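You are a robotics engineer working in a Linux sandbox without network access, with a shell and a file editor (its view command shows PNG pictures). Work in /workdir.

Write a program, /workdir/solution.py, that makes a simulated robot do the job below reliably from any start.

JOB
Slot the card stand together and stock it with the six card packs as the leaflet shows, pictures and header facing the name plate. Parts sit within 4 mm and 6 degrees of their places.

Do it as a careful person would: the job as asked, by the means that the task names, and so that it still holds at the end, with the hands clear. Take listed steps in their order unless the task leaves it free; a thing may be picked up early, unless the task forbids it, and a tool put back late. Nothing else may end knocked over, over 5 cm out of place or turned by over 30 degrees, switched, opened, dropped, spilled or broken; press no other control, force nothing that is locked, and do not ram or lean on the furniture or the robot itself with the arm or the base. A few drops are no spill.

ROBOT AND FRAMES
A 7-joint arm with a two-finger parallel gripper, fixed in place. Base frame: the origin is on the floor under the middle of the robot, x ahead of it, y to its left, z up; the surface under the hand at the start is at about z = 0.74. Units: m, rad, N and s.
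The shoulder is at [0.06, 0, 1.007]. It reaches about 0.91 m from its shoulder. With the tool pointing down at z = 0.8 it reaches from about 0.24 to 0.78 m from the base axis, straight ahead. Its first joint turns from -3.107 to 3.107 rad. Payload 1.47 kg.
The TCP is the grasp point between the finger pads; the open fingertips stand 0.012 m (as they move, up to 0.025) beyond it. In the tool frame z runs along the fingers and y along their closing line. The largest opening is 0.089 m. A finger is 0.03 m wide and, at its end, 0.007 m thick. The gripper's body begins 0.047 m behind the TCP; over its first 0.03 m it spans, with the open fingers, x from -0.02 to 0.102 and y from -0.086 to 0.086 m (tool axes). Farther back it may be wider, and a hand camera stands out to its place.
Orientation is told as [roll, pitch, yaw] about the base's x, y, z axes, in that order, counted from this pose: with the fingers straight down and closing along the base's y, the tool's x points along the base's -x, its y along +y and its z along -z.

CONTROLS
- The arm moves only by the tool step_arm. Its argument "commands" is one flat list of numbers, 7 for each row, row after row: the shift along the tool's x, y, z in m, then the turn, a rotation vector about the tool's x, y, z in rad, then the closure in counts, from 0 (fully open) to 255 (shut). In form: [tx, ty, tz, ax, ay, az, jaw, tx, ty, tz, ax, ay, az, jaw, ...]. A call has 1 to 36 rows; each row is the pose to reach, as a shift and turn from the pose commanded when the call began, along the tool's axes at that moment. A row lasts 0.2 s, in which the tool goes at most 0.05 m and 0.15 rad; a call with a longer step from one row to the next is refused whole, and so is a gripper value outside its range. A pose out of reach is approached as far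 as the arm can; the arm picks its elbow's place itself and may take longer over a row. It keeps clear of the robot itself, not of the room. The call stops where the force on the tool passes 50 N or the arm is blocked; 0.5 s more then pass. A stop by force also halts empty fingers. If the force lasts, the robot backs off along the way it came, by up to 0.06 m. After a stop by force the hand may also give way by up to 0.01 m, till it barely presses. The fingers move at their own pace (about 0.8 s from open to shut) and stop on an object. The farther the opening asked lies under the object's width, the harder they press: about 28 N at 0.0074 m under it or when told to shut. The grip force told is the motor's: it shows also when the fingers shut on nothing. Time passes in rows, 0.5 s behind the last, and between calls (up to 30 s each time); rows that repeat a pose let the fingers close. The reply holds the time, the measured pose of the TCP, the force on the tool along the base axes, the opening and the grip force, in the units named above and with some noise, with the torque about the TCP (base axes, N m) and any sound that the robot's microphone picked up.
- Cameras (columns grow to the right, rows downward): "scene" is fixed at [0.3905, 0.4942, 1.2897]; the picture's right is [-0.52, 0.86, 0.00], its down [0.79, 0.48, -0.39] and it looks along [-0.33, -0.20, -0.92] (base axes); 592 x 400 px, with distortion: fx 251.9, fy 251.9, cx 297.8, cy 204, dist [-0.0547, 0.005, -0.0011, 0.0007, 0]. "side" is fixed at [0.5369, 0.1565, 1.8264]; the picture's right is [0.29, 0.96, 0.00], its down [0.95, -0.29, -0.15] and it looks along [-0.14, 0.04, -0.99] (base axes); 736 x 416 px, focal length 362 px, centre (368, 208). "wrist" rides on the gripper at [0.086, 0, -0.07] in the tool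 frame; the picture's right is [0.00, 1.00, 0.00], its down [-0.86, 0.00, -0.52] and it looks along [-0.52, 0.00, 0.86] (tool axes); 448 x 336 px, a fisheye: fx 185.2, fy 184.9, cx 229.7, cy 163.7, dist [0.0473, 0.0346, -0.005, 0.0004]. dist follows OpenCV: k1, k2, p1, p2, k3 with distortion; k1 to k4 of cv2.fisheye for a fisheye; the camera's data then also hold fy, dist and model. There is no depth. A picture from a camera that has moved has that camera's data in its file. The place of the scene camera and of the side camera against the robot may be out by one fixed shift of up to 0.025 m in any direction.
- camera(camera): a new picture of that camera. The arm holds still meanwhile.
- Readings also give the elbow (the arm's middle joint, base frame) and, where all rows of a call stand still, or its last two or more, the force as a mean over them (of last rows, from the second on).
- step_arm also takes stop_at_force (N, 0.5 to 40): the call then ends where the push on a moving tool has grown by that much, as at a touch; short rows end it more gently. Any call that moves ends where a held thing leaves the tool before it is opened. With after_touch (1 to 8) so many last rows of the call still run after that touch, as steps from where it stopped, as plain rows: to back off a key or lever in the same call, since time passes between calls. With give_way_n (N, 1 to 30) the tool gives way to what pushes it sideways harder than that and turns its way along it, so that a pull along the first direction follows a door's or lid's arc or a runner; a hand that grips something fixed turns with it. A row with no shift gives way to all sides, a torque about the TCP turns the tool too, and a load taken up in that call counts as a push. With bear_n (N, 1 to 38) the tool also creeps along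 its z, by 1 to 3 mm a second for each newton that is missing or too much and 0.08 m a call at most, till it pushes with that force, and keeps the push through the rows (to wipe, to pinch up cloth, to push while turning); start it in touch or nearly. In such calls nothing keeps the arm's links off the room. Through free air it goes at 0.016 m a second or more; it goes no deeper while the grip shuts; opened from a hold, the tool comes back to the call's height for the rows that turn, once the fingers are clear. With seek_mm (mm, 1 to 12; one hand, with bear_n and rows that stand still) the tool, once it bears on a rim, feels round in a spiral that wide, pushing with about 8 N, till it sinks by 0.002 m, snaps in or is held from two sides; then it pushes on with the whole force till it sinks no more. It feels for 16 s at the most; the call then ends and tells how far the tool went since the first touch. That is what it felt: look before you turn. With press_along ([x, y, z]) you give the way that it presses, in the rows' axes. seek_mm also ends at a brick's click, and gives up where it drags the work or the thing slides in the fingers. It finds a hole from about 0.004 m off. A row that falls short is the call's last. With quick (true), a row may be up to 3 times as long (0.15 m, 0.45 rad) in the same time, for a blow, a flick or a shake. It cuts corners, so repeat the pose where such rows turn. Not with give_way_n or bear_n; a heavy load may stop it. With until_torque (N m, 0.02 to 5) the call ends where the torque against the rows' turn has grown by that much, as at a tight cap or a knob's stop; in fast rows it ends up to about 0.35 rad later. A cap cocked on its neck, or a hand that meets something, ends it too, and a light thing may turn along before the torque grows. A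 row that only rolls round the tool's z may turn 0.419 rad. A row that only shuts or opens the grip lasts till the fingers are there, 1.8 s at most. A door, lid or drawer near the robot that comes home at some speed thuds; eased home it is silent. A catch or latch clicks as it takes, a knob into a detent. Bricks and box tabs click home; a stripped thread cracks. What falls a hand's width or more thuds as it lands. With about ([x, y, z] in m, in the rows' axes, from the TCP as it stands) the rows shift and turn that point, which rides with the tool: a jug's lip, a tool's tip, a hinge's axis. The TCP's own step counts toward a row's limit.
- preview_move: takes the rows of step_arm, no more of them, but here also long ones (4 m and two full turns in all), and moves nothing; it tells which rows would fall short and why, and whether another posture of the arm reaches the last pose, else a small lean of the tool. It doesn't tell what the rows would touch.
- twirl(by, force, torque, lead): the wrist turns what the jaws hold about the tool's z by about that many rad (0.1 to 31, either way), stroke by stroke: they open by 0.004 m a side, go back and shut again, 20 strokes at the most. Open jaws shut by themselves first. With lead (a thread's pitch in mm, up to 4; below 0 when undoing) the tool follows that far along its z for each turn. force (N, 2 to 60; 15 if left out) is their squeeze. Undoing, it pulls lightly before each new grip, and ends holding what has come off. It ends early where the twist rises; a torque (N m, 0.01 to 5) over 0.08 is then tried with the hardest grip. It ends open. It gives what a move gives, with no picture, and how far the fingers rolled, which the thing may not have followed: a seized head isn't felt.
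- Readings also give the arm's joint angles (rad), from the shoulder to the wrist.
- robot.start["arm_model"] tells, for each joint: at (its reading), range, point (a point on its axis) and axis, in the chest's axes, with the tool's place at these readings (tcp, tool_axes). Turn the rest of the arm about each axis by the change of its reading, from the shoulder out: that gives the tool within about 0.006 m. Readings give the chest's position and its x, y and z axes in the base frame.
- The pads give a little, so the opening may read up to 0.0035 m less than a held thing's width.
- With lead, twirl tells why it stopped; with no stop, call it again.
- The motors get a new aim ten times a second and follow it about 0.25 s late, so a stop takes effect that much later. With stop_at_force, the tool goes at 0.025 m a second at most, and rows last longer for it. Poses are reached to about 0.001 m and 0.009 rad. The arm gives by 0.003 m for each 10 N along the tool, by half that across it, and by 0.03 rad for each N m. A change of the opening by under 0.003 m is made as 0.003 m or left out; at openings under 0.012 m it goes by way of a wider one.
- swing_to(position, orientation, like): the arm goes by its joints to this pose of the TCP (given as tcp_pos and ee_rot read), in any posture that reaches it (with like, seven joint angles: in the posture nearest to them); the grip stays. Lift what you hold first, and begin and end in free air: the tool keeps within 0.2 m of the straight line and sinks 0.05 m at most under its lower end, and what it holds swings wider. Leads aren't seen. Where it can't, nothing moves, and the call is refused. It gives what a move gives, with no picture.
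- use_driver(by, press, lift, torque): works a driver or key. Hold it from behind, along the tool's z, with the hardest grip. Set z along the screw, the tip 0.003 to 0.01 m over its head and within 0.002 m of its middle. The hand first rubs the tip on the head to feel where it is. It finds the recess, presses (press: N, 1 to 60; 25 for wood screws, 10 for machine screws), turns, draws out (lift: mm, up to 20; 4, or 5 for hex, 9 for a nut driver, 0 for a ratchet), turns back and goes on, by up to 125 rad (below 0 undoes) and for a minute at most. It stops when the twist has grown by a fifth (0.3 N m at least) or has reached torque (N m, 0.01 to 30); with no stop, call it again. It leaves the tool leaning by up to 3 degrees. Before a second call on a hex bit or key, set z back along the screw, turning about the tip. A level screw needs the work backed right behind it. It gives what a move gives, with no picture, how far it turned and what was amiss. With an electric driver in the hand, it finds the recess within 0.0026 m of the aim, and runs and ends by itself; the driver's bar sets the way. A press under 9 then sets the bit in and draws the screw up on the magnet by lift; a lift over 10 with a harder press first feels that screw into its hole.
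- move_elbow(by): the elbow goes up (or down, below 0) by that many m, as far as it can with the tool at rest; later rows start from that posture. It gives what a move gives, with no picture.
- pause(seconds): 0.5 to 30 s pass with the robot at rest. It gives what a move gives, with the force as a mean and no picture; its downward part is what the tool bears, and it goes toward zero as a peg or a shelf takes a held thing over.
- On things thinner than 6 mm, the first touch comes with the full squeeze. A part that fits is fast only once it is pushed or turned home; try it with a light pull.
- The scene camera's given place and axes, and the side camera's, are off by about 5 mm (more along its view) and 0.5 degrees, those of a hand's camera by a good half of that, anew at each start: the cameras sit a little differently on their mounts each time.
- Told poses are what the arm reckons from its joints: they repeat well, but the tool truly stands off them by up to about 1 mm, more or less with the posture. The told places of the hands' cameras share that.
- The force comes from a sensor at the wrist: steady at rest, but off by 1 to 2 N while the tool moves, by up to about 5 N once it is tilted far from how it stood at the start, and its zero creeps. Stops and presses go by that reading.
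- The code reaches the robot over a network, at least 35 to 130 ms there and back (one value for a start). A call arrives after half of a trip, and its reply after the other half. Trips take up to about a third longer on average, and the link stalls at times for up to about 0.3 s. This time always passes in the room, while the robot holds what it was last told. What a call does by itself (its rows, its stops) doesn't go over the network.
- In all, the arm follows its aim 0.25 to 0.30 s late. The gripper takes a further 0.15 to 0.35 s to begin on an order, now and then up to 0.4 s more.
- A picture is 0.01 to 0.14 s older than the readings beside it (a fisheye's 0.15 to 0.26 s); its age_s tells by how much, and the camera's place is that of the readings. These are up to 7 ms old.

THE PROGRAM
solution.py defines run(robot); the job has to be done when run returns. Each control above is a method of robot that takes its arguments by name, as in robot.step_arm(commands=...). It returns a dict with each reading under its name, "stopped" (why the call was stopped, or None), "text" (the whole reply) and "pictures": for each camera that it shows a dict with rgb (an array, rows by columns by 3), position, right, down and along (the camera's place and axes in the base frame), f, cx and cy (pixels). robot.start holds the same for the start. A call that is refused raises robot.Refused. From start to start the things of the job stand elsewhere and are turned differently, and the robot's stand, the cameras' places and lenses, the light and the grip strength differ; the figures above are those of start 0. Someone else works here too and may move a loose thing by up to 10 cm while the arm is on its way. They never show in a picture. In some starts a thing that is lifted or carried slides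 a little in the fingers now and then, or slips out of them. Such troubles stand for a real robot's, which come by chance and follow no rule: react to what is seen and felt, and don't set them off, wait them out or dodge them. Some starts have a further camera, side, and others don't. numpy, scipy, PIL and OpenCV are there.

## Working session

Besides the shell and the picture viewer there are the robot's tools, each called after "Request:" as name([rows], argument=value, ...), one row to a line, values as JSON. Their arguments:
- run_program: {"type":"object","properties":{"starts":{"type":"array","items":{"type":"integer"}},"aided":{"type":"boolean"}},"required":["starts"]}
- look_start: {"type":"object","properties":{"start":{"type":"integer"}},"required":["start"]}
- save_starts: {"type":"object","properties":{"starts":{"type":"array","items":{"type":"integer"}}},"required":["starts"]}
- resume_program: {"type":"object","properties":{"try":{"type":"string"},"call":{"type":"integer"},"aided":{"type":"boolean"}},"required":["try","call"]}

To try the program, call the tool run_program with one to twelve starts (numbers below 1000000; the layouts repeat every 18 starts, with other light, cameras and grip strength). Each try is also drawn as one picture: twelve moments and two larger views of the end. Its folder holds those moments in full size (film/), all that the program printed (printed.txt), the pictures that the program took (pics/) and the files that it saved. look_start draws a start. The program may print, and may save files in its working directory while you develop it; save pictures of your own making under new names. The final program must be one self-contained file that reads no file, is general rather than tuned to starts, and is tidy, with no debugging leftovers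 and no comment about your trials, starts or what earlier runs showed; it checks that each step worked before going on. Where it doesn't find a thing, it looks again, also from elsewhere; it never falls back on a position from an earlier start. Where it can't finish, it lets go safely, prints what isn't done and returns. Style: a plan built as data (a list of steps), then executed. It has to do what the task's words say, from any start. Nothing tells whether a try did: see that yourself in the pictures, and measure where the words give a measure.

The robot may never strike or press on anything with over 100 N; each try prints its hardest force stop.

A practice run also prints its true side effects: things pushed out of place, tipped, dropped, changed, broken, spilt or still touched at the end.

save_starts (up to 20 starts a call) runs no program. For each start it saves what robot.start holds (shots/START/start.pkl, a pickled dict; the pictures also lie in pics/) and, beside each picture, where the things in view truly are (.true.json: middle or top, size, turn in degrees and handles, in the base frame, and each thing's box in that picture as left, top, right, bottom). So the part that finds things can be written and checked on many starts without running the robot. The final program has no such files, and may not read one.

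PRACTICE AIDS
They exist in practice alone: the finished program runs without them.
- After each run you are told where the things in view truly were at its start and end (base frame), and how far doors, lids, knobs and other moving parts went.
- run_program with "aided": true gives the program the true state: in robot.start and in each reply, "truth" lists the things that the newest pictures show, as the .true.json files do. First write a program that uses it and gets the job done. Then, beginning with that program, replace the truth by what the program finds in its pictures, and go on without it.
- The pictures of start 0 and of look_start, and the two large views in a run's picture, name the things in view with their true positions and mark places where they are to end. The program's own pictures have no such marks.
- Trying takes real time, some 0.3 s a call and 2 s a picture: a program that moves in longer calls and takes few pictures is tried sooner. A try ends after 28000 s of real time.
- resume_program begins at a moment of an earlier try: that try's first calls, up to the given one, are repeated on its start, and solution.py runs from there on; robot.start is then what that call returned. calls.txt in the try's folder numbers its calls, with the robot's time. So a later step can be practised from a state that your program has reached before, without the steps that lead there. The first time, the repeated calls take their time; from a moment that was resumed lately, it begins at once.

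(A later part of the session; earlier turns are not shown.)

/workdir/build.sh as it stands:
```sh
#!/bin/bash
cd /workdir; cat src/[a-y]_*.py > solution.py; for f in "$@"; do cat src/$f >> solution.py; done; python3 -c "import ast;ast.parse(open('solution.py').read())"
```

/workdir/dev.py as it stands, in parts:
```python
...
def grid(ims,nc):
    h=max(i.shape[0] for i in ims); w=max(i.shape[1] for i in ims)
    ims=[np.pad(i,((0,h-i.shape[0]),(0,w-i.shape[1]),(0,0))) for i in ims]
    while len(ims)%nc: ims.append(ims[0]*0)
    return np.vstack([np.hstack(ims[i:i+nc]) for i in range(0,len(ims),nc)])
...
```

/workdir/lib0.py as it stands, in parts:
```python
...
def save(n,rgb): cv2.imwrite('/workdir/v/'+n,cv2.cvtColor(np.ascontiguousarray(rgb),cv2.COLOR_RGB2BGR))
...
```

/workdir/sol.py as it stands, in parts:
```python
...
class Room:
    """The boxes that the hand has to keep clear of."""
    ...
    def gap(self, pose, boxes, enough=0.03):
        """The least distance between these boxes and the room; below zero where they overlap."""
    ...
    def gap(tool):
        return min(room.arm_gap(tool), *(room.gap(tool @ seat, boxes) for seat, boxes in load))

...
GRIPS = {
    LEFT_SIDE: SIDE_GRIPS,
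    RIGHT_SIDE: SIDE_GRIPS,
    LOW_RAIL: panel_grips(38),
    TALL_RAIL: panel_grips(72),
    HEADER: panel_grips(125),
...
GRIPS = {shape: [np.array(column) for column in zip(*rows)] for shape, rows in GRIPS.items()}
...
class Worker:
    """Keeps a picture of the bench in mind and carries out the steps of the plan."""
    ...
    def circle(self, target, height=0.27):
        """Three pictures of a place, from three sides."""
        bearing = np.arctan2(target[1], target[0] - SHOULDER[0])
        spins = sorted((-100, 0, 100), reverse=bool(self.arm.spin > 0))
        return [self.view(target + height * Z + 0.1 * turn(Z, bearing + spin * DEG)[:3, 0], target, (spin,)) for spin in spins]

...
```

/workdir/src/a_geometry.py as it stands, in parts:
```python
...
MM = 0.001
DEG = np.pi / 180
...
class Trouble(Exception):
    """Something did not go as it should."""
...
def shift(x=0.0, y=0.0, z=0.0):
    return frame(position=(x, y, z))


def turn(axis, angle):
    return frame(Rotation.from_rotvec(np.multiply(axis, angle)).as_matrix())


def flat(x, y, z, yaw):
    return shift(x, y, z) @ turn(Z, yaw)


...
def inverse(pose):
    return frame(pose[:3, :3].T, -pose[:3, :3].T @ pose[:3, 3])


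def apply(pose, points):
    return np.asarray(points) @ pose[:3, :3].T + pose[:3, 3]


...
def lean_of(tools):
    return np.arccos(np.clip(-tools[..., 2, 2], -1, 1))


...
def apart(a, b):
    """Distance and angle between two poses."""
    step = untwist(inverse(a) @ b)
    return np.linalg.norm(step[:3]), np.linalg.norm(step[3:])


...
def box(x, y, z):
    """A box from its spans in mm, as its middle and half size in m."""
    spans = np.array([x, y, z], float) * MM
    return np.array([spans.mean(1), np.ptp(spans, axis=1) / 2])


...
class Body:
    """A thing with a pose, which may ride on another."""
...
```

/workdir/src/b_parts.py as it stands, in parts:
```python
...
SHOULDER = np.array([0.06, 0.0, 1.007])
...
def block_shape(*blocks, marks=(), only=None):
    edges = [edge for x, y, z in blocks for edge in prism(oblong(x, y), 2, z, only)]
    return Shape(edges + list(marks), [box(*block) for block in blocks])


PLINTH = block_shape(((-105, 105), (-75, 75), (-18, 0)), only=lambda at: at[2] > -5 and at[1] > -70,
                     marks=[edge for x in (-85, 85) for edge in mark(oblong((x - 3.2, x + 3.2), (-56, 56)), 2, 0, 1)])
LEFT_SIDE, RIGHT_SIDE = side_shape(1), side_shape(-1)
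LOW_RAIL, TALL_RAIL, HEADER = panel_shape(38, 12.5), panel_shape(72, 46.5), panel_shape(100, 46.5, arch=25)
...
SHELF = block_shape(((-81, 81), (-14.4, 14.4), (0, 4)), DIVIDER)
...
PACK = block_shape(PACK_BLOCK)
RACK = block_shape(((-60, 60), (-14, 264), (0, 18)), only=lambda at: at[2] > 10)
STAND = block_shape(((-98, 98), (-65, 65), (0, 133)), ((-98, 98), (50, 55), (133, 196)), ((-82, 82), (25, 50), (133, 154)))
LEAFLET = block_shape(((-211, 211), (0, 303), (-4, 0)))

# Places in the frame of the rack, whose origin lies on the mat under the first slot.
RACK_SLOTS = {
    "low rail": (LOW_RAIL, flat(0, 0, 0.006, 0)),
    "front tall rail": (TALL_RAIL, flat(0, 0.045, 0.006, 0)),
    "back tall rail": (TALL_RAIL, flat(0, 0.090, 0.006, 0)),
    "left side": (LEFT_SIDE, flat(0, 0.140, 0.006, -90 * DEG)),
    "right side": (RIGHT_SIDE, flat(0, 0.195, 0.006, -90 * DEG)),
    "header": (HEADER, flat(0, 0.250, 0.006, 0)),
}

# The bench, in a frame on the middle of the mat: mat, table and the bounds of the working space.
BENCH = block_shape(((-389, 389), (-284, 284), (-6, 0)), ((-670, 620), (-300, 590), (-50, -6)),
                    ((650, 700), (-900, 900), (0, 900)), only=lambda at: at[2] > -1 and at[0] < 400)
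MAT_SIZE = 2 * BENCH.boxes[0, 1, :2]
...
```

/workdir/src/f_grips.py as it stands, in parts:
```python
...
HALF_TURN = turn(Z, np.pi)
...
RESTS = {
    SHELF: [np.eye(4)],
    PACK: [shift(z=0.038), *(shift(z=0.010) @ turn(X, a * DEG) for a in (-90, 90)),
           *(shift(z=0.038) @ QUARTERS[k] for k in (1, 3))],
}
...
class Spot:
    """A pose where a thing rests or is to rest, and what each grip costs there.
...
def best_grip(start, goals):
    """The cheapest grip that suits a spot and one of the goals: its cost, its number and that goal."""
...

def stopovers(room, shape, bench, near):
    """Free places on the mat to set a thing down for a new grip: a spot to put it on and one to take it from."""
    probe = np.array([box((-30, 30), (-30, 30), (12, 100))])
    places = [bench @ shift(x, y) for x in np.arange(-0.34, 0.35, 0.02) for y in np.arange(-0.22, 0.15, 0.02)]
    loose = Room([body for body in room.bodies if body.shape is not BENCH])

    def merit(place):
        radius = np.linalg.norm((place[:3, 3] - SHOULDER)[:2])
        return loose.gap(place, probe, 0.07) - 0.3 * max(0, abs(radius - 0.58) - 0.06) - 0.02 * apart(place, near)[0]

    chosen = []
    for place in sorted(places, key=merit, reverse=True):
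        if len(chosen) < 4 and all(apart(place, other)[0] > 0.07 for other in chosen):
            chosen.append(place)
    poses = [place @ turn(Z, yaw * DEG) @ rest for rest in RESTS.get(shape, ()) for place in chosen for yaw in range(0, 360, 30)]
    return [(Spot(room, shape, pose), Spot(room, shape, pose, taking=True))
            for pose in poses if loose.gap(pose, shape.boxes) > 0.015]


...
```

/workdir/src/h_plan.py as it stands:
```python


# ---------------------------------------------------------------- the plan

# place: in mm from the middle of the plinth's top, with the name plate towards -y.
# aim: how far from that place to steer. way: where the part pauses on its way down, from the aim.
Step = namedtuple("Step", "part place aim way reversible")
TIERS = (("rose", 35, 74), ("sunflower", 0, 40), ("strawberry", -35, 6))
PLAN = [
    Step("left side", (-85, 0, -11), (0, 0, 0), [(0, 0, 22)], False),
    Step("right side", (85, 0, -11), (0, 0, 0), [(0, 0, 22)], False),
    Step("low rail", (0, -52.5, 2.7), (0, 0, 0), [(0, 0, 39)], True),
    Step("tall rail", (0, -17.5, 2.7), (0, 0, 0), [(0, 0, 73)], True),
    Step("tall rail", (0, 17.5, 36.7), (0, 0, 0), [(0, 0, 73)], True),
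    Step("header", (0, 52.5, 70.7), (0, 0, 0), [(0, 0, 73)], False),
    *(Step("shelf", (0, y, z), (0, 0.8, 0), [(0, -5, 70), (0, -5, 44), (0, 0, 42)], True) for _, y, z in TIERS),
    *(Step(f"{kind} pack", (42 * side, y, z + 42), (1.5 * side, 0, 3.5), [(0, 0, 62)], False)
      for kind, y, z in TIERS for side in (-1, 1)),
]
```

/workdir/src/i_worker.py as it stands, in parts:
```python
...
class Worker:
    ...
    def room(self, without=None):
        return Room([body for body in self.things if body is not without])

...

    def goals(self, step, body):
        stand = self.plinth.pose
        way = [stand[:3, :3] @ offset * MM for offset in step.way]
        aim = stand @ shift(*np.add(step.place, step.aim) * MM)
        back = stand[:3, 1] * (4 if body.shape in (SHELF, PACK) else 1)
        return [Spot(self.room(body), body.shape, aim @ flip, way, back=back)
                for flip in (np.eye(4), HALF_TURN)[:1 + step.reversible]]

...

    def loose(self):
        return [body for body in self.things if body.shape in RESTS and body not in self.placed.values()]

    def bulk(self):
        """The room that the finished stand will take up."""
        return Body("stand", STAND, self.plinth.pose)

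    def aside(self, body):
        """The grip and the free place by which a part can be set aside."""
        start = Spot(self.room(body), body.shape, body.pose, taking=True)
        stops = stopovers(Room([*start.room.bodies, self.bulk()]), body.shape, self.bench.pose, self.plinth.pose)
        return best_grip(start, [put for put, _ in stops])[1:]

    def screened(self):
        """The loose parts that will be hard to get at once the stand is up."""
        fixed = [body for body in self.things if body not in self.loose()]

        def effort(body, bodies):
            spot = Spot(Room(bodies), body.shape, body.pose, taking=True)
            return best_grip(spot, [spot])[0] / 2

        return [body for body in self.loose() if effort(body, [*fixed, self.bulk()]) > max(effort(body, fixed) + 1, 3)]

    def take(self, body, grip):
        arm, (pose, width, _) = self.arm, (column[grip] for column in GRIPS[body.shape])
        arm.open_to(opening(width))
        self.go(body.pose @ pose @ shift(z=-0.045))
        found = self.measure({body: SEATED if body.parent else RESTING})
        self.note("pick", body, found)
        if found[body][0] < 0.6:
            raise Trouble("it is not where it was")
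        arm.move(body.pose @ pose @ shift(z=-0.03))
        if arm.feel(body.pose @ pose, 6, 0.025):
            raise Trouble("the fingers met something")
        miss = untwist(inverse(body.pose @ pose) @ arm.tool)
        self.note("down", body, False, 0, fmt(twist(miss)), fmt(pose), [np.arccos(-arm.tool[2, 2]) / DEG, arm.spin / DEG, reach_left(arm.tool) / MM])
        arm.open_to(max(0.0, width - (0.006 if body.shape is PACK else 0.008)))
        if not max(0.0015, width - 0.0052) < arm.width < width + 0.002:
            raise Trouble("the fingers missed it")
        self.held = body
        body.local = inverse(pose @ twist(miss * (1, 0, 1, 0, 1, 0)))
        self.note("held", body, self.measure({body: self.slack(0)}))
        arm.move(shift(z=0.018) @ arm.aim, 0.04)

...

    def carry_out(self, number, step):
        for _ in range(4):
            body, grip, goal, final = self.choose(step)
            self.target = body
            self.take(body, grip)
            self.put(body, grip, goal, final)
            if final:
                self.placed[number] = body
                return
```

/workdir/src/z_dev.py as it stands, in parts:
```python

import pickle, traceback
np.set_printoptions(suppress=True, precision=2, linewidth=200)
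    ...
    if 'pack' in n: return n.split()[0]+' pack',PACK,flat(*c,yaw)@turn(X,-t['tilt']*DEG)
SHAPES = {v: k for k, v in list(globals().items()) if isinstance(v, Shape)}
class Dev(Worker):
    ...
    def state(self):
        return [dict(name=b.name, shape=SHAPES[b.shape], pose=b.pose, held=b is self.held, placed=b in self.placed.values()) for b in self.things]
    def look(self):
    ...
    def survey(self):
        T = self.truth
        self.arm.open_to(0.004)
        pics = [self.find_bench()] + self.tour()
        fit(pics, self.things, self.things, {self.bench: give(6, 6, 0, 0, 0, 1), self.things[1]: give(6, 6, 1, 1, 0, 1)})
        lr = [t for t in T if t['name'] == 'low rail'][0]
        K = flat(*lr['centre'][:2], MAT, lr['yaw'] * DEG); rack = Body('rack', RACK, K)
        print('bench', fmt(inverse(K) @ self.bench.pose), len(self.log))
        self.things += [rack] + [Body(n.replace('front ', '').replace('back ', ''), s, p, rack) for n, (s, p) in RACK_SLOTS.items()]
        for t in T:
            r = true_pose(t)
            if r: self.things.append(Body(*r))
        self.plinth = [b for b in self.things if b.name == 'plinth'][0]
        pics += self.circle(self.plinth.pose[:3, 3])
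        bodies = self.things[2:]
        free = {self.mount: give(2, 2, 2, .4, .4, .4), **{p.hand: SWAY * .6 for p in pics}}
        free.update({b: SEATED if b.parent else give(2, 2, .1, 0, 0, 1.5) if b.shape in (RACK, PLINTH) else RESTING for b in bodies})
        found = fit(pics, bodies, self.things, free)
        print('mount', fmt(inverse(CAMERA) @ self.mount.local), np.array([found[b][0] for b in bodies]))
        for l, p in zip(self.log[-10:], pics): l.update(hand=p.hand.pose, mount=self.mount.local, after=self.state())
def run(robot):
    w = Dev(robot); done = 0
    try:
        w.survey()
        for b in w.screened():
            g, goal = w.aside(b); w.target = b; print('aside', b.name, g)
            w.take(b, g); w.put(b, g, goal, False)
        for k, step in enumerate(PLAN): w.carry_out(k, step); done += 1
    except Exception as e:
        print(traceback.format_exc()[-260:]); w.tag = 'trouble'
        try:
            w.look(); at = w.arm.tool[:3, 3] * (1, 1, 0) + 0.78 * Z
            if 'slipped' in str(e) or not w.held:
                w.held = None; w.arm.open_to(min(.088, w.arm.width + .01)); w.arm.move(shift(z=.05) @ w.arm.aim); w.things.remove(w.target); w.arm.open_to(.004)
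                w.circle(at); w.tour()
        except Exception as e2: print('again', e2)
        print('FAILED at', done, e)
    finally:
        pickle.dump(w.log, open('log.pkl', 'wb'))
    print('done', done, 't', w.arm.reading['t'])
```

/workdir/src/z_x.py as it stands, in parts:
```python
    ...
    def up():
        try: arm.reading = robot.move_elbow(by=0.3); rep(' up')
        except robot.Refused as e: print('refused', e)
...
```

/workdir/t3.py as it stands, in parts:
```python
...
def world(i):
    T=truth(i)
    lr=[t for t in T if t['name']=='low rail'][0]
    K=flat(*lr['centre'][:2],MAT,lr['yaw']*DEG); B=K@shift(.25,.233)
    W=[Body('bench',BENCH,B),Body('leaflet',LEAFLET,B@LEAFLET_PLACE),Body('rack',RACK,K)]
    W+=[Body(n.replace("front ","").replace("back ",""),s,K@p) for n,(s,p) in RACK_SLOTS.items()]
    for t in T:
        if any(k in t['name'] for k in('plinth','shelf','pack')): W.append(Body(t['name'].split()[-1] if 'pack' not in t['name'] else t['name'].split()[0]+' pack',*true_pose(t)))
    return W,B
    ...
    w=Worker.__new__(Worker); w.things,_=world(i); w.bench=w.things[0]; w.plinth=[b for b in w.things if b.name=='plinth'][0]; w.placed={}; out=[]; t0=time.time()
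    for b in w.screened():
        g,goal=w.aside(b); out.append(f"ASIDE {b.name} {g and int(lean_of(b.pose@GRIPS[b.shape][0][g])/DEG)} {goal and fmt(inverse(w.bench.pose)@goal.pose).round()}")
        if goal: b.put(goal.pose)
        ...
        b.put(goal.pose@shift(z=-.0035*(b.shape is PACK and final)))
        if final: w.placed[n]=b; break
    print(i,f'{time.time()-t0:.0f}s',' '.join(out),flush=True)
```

```bash
cd /workdir && python3 - <<'E'
def sub(f,a,b,n=1):
    s=open(f).read(); assert a in s,(f,a); open(f,'w').write(s.replace(a,b) if n==0 else s.replace(a,b,n))
sub('src/b_parts.py','STAND = block_shape(((-98, 98), (-65, 65), (0, 133)), ((-98, 98), (50, 55), (133, 196)), ((-82, 82), (25, 50), (133, 154)))\n','')
sub('src/b_parts.py','''# Places in the frame of the rack, whose origin lies on the mat under the first slot.
RACK_SLOTS = {
    "low rail": (LOW_RAIL, flat(0, 0, 0.006, 0)),
    "front tall rail": (TALL_RAIL, flat(0, 0.045, 0.006, 0)),
    "back tall rail": (TALL_RAIL, flat(0, 0.090, 0.006, 0)),
    "left side": (LEFT_SIDE, flat(0, 0.140, 0.006, -90 * DEG)),
    "right side": (RIGHT_SIDE, flat(0, 0.195, 0.006, -90 * DEG)),
    "header": (HEADER, flat(0, 0.250, 0.006, 0)),
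}
''','''SHAPES = {"left side": LEFT_SIDE, "right side": RIGHT_SIDE, "low rail": LOW_RAIL, "tall rail": TALL_RAIL, "header": HEADER,
          "shelf": SHELF, "rose pack": PACK, "sunflower pack": PACK, "strawberry pack": PACK, "plinth": PLINTH, "rack": RACK}

# The panels as they are packed, in the frame of the rack, whose origin lies on the mat under the first slot.
RACK_SLOTS = [(name, flat(0, y * MM, 0.006, yaw * DEG)) for name, y, yaw in (
    ("low rail", 0, 0), ("tall rail", 45, 0), ("tall rail", 90, 0),
    ("left side", 140, -90), ("right side", 195, -90), ("header", 250, 0))]
''')
sub('src/z_dev.py',"[Body(n.replace('front ', '').replace('back ', ''), s, p, rack) for n, (s, p) in RACK_SLOTS.items()]","[Body(n, SHAPES[n], p, rack) for n, p in RACK_SLOTS]")
sub('src/z_dev.py',"SHAPES = {v","NAMES = {v"); sub('src/z_dev.py',"shape=SHAPES[b.shape]","shape=NAMES[b.shape]")
sub('t3.py','[Body(n.replace("front ","").replace("back ",""),s,K@p) for n,(s,p) in RACK_SLOTS.items()]','[Body(n,SHAPES[n],K@p) for n,p in RACK_SLOTS]')
s=open('src/i_worker.py').read()
a=s.index('    def goals(self, step, body):'); b=s.index('    def take(self, body, grip):')
s=s[:a]+'''    def loose(self):
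        return [body for body in self.things if body.shape in RESTS and body not in self.placed.values()]

    def to_come(self, steps):
        """The parts that these steps will add to the stand."""
        return [Body(step.part, SHAPES[step.part], self.plinth.pose @ shift(*np.multiply(step.place, MM)))
                for step in steps if step not in self.placed]

    def goals(self, step, room):
        stand, shape = self.plinth.pose, SHAPES[step.part]
        way = [stand[:3, :3] @ offset * MM for offset in step.way]
        aim = stand @ shift(*np.add(step.place, step.aim) * MM)
        back = stand[:3, 1] * (4 if shape in (SHELF, PACK) else 1)
        return [Spot(room, shape, aim @ flip, way, back=back) for flip in (np.eye(4), HALF_TURN)[:1 + step.reversible]]

    def choose(self, step):
        """The part to take for a step, the grip, and where to put it: its place or a stopover."""
        options = []
        for body in self.things:
            if body.name == step.part and body not in self.placed.values():
                start = Spot(self.room(body), body.shape, body.pose, taking=True)
                goals, distance = self.goals(step, start.room), np.linalg.norm(body.pose[:3, 3] - SHOULDER)
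                options.append((min(best_grip(start, goals)[0], 20) + distance, body, start, goals))
        for _, body, start, goals in sorted(options, key=lambda option: option[0]):
            grip, goal = plan_grip(start, goals, lambda: stopovers(start.room, body.shape, self.bench.pose))
            if goal:
                return body, grip, goal, goal in goals
        raise Trouble("no such part can be reached")

    def aside(self, body):
        """The grip and the free place by which a part is best set aside for later."""
        step = next(step for step in PLAN if step.part == body.name and step not in self.placed)
        start = Spot(self.room(body), body.shape, body.pose, taking=True)
        later = Room(start.room.bodies + self.to_come(PLAN[:PLAN.index(step)]))
        return plan_grip(start, self.goals(step, later), lambda: stopovers(later, body.shape, self.bench.pose), direct=False)

    def screened(self):
        """The loose parts that will be hard to get at once the stand is up."""
        fixed = [body for body in self.things if body not in self.loose()]

        def effort(body, bodies):
            spot = Spot(Room(bodies), body.shape, body.pose, taking=True)
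            return best_grip(spot, [spot])[0] / 2

        return [body for body in self.loose() if effort(body, fixed + self.to_come(PLAN)) > max(effort(body, fixed) + 1.5, 5)]

'''+s[b:]
s=s.replace('def carry_out(self, number, step)','def carry_out(self, step)').replace('self.placed[number]','self.placed[step]')
open('src/i_worker.py','w').write(s)
sub('src/z_dev.py','w.carry_out(k, step)','w.carry_out(step)'); sub('t3.py','w.placed[n]=b','w.placed[step]=b')
s=open('src/h_plan.py').read(); s=s.replace('[(0, 0, 22)]','((0, 0, 22),)').replace('[(0, 0, 39)]','((0, 0, 39),)').replace('[(0, 0, 73)]','((0, 0, 73),)').replace('[(0, 0, 62)]','((0, 0, 62),)').replace('[(0, -5, 70), (0, -5, 44), (0, 0, 42)]','((0, -5, 70), (0, -5, 44), (0, 0, 42))'); open('src/h_plan.py','w').write(s)
s=open('src/f_grips.py').read()
a=s.index('def stopovers(')
s=s[:a]+'''def stopovers(room, shape, bench):
    """Free places on the mat to set a thing down for a new grip: a spot to put it on and one to take it from."""
    probe = np.array([box((-25, 25), (-25, 25), (12, 100))])
    places = [bench @ shift(x, y) for x in np.arange(-0.34, 0.35, 0.015) for y in np.arange(-0.24, 0.15, 0.015)]
    loose = Room([body for body in room.bodies if body.shape is not BENCH])

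    def merit(place):
        radius = np.linalg.norm((place[:3, 3] - SHOULDER)[:2])
        return loose.gap(place, probe, 0.06) - 0.35 * max(0, abs(radius - 0.56) - 0.08) - 0.01 * abs(radius - 0.56)

    def on_mat(pose):
        middle, half = shape.boxes[0]
        seen = inverse(bench) @ pose
        return (np.abs(apply(seen, middle)[:2]) + np.abs(seen[:2, :3]) @ half < MAT_SIZE / 2 - 0.005).all()

    chosen = []
    for place in sorted(places, key=merit, reverse=True):
        if len(chosen) < 5 and all(apart(place, other)[0] > 0.06 for other in chosen):
            chosen.append(place)
    poses = [place @ turn(Z, yaw * DEG) @ rest for rest in RESTS.get(shape, ()) for place in chosen for yaw in range(0, 360, 30)]
    return [(Spot(room, shape, pose), Spot(room, shape, pose, taking=True))
            for pose in poses if on_mat(pose) and loose.gap(pose, shape.boxes) > 0.015]


def plan_grip(start, goals, stops, direct=True):
    """The first grip and goal of the cheapest way to one of the goals, with as few stopovers as will do."""
    best = best_grip(start, goals) if direct else (np.inf, None, None)
    if best[0] < 7.5:
        return best[1:]
    stops, onward = stops(), {goal: 0.0 for goal in goals}
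    for _ in range(3):
        last, onward = onward, {}
        for put, take in stops:
            if put not in last:
                cost, _, goal = best_grip(take, list(last))
                if goal:
                    onward[put] = last[goal] + cost
        ways = [(cost + onward[put], grip, put) for put in onward for cost, grip, _ in [best_grip(start, [put])]]
        best = min([best, *ways], key=lambda way: way[0])
        if best[2] or not onward:
            break
    return best[1:]
'''
open('src/f_grips.py','w').write(s)
E
(python3 t3.py "range(9)" > /tmp/a.txt &  python3 t3.py "range(9,18)" > /tmp/b.txt; wait); cat /tmp/a.txt /tmp/b.txt | grep -E "FAIL|ASIDE|\*"
```

```text
0 20s she 15/w4 she 0/w4 she* 25/w29 she 0/w4 ros 0/w76 ros* 0/w20 ros 0/w76 sun 0/w76 sun 0/w76 str 0/w76 str 0/w76
2 62s ASIDE sunflower pack 45 [ 110. -240.   38.    0.    0.  150.] she 15/w4 she 15/w4 she 0/w4 ros 0/w76 ros* 0/w20 ros 0/w76 sun 0/w76 sun 0/w76 str 0/w76 str* 0/w76 str* 28/w76 str 0/w76
3 6s she 15/w4 she 0/w4 she* 15/w29 she 0/w4 ros 0/w76 ros 0/w76 sun 0/w76 sun 15/w76 str 0/w76 str 0/w76
4 4s she 15/w4 she 15/w4 she* 35/w29 she 0/w4 ros 0/w76 ros 0/w76 sun 0/w76 sun 0/w76 str 0/w76 str 0/w76
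6 19s she 15/w4 she 15/w4 she 0/w4 ros 0/w76 ros* 15/w76 ros 0/w76 sun 0/w76 sun 0/w76 str 0/w76 str 0/w76
7 22s she 15/w4 she 0/w4 she* 45/w4 she 0/w4 ros 0/w76 ros 0/w76 sun 0/w76 sun 15/w76 str 0/w76 str* 25/w20 str 0/w76
8 23s she 15/w4 she 15/w4 she* 25/w29 she 0/w4 ros 0/w76 ros 0/w76 sun 0/w76 sun 0/w76 str 15/w76 str* 33/w76 str 0/w76
9 6s she 15/w4 she 0/w4 she* 25/w29 she 0/w4 ros 0/w76 ros 0/w76 sun 0/w76 sun 0/w76 str 0/w76 str 0/w76
13 17s she 15/w4 she 0/w4 she 0/w4 ros 0/w76 ros 0/w76 sun 0/w76 sun* 55/w76 sun 0/w76 str 0/w76 str 15/w76
14 5s ASIDE shelf None None she 15/w4 she 0/w4 shelf FAIL ros 0/w76 ros 15/w76 sun 0/w76 sun 0/w76 str 0/w76 str 0/w76
15 6s she 15/w4 she 0/w4 she* 25/w29 she 0/w4 ros 0/w76 ros 0/w76 sun 0/w76 sun 0/w76 str 0/w76 str 0/w76
16 60s she 15/w4 she 0/w4 she 0/w4 ros 0/w76 ros* 0/w76 ros* 35/w76 ros 0/w76 sun 0/w76 sun 0/w76 str 0/w76 str* 30/w76 str 0/w76
17 6s ASIDE shelf None None she 15/w4 she 0/w4 shelf FAIL ros 0/w76 ros 15/w76 sun 0/w76 sun 15/w76 str 15/w76 str 15/w76
```

```bash
cd /workdir && cat > t12.py <<'E'
from t3 import *
def draw(W,B,extra=()):
    im=np.full((460,620,3),255,np.uint8); f=lambda P:((apply(inverse(B),P)[...,:2]*(500,-500)+(300,160))).astype(int)
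    for b,c in [(b,(0,0,0)) for b in W]+[(b,(255,0,0)) for b in extra]:
        for m,h in b.shape.boxes[:2]:
            P=apply(b.pose,m+h*np.array(list(itertools.product((-1,1),repeat=3)))); cv2.polylines(im,[cv2.convexHull(f(P))],True,c,1)
    for r in (.45,.65,.85): cv2.circle(im,tuple(f(SHOULDER)),int(r*500),(0,160,0),1)
    return im
if __name__=='__main__':
  ims=[]
  for i in (14,17,2,7,4,13):
    w=Worker.__new__(Worker); w.things,B=world(i); w.bench=w.things[0]; w.plinth=[b for b in w.things if b.name=='plinth'][0]; w.placed={}
    b=max([b for b in w.things if b.shape is SHELF],key=lambda b:np.linalg.norm(b.pose[:3,3]-SHOULDER))
    later=Room(w.room(b).bodies+w.to_come(PLAN[:6])); S=stopovers(later,SHELF,B)
    st=Spot(w.room(b),SHELF,b.pose,taking=True); ok=[g for g in range(len(st.tools)) if np.isfinite(st.guess[g]) and np.isfinite(st.cost(g))]
    print(i,len(S),len(ok),sorted({(int(lean_of(st.tools[g])/DEG+.5),int(GRIPS[SHELF][1][g]*1000)) for g in ok}))
    ims.append(draw(w.things,B,[Body('',SHELF,p.pose) for p,_ in S]))
  save('s.png',grid(ims,3))
E
python3 t12.py
```

```text
14 6 3 [(62, 28)]
17 2 9 [(45, 4), (55, 4)]
2 4 102 [(15, 4), (15, 28), (25, 4), (25, 28), (35, 4), (35, 28), (45, 4)]
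7 6 10 [(45, 4)]
4 4 7 [(35, 28), (45, 28)]
13 2 157 [(15, 4), (25, 4), (25, 28), (35, 4), (35, 28), (45, 4), (45, 28), (55, 28), (62, 28)]
```

View /workdir/v/s.png

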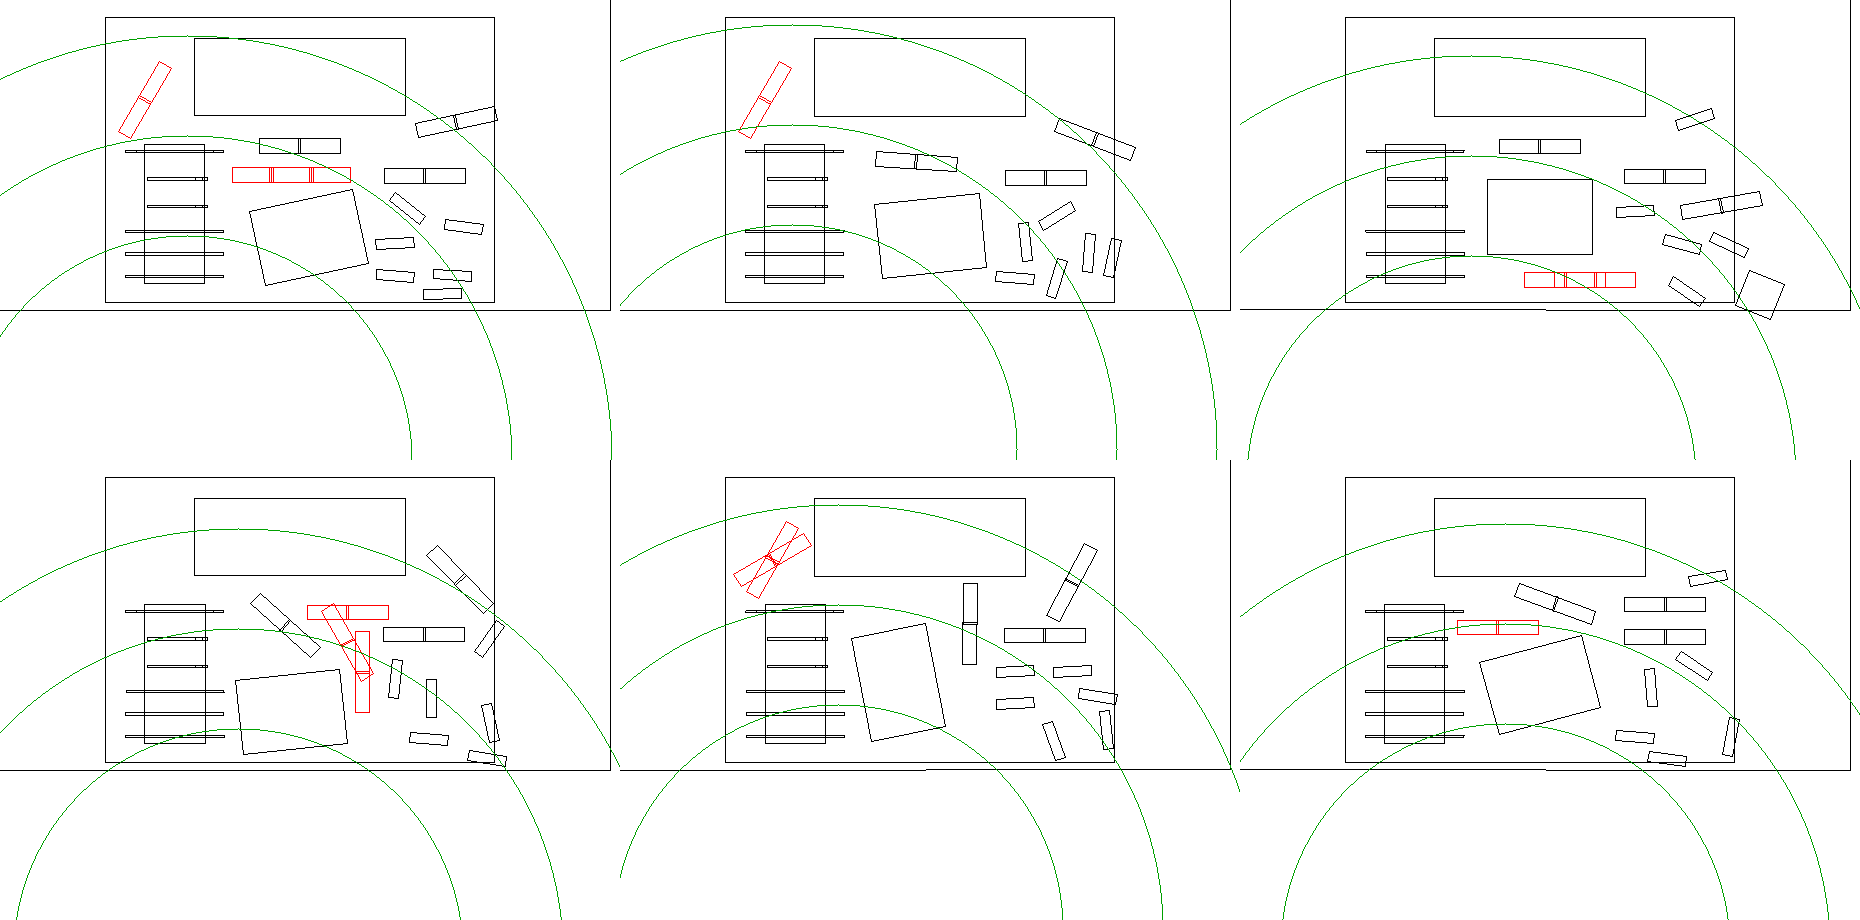

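```bash
cd /workdir && python3 - <<'E'
def sub(f,a,b,n=1):
    s=open(f).read(); assert a in s,(f,a); open(f,'w').write(s.replace(a,b) if n==0 else s.replace(a,b,n))
s=open('src/f_grips.py').read()
a=s.index('    chosen = []'); b=s.index('def plan_grip')
s=s[:a]+'''    places, stops = sorted(places, key=merit, reverse=True)[:250], []
    for rest, yaw in itertools.product(RESTS.get(shape, ()), range(0, 360, 30)):
        chosen = []
        for pose in (place @ turn(Z, yaw * DEG) @ rest for place in places):
            if all(np.linalg.norm((pose - other)[:3, 3]) > 0.07 for other in chosen):
                chosen += [pose] if on_mat(pose) and loose.gap(pose, shape.boxes) > 0.015 else []
            if len(chosen) == 4:
                break
        stops += [(Spot(room, shape, pose), Spot(room, shape, pose, taking=True)) for pose in chosen]
    return stops


'''+s[b:]
open('src/f_grips.py','w').write(s)
sub('src/i_worker.py','''        return plan_grip(start, self.goals(step, later), lambda: stopovers(later, body.shape, self.bench.pose), direct=False)
''','''        grip, goal = plan_grip(start, self.goals(step, later), lambda: stopovers(later, body.shape, self.bench.pose), direct=False)
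        if goal is None and not self.placed:
            tops = [self.plinth.pose @ turn(Z, yaw * DEG) @ RESTS[body.shape][0] for yaw in range(0, 360, 15)]
            grip, goal = best_grip(start, [Spot(start.room, body.shape, top) for top in tops])[1:]
        return grip, goal
''')
sub('src/i_worker.py','''        return [body for body in self.loose() if effort(body, fixed + self.to_come(PLAN)) > max(effort(body, fixed) + 1.5, 5)]''','''        return [body for body in self.loose() if effort(body, fixed + self.to_come(PLAN)) > max(effort(body, fixed) + 1.5, 5)
                or Room(self.to_come(PLAN)).gap(body.pose, body.shape.boxes) < 0.005]''')
sub('t3.py','''    for b in w.screened():
        g,goal''','''    for b in (x for _ in range(3) for x in w.screened()):
        g,goal''')
sub('src/z_dev.py','for b in w.screened():','for b in (x for _ in range(3) for x in w.screened()):')
E
(python3 t3.py "range(9)" > /tmp/a.txt &  python3 t3.py "range(9,18)" > /tmp/b.txt; wait); cat /tmp/a.txt /tmp/b.txt | grep -E "FAIL|ASIDE|\*"
```

```text
0 22s she 15/w4 she 0/w4 she* 25/w29 she 0/w4 ros 0/w76 ros* 0/w20 ros 0/w76 sun 0/w76 sun 0/w76 str 0/w76 str 0/w76
2 55s ASIDE sunflower pack 45 [ 110. -240.   38.    0.    0.  150.] she 15/w4 she 15/w4 she 0/w4 ros 0/w76 ros* 0/w20 ros 0/w76 sun 0/w76 sun 0/w76 str 0/w76 str* 0/w76 str* 28/w76 str 0/w76
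3 8s she 15/w4 she 0/w4 she* 15/w29 she 0/w4 ros 0/w76 ros 0/w76 sun 0/w76 sun 15/w76 str 0/w76 str 0/w76
4 9s she 15/w4 she 15/w4 she* 35/w29 she 0/w4 ros 0/w76 ros 0/w76 sun 0/w76 sun 0/w76 str 0/w76 str 0/w76
6 15s she 15/w4 she 15/w4 she 0/w4 ros 0/w76 ros* 15/w76 ros 0/w76 sun 0/w76 sun 0/w76 str 0/w76 str 0/w76
7 21s she 15/w4 she 0/w4 she* 45/w4 she 0/w4 ros 0/w76 ros 0/w76 sun 0/w76 sun 15/w76 str 0/w76 str* 25/w20 str 0/w76
8 21s she 15/w4 she 15/w4 she* 25/w29 she 0/w4 ros 0/w76 ros 0/w76 sun 0/w76 sun 0/w76 str 15/w76 str* 33/w76 str 0/w76
9 9s she 15/w4 she 0/w4 she* 25/w29 she 0/w4 ros 0/w76 ros 0/w76 sun 0/w76 sun 0/w76 str 0/w76 str 0/w76
13 14s she 15/w4 she 0/w4 she 0/w4 ros 0/w76 ros 0/w76 sun 0/w76 sun* 55/w76 sun 0/w76 str 0/w76 str 15/w76
14 11s ASIDE shelf 61 [  18. -155.   18.    0.    0.  132.] ASIDE shelf 0 [-10. -30.   0.   0.   0. 180.] she 15/w4 she 15/w4 she 0/w4 ros 0/w76 ros 15/w76 sun 0/w76 sun 0/w76 str 0/w76 str 0/w76
15 8s she 15/w4 she 0/w4 she* 25/w29 she 0/w4 ros 0/w76 ros 0/w76 sun 0/w76 sun 0/w76 str 0/w76 str 0/w76
16 47s she 15/w4 she 0/w4 she 0/w4 ros 0/w76 ros* 15/w76 ros* 28/w76 ros 0/w76 sun 0/w76 sun 0/w76 str 0/w76 str* 30/w76 str 0/w76
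17 6s ASIDE shelf 45 [-310.  135.    0.    0.    0.  120.] she 15/w4 she 0/w4 she 15/w4 ros 0/w76 ros 15/w76 sun 0/w76 sun 15/w76 str 15/w76 str 15/w76
```

```bash
cd /workdir && python3 - <<'E'
s=open('src/z_dev.py').read()
# keep the tail of the output short: details go to a file
s=s.replace("import pickle, traceback","import pickle, traceback, builtins\nDETAIL = []\ndef print(*a, **k): DETAIL.append(' '.join(map(str, a)))")
s=s.replace("print('FAILED at', done, e)","builtins.print('FAILED at', done, e, 'picture', n)").replace("print(traceback.format_exc()[-260:]); w.tag = 'trouble'","print(traceback.format_exc()[-700:]); w.tag = 'trouble'; n = len(w.log)")
s=s.replace("print('done', done, 't', w.arm.reading['t'])","builtins.print('done', done, [d[:150] for d in DETAIL if '>>' in d][1:]); open('detail.txt', 'w').write('\\n'.join(DETAIL))")
open('src/z_dev.py','w').write(s)
E
./build.sh z_dev.py
```

```text
(no output)
```

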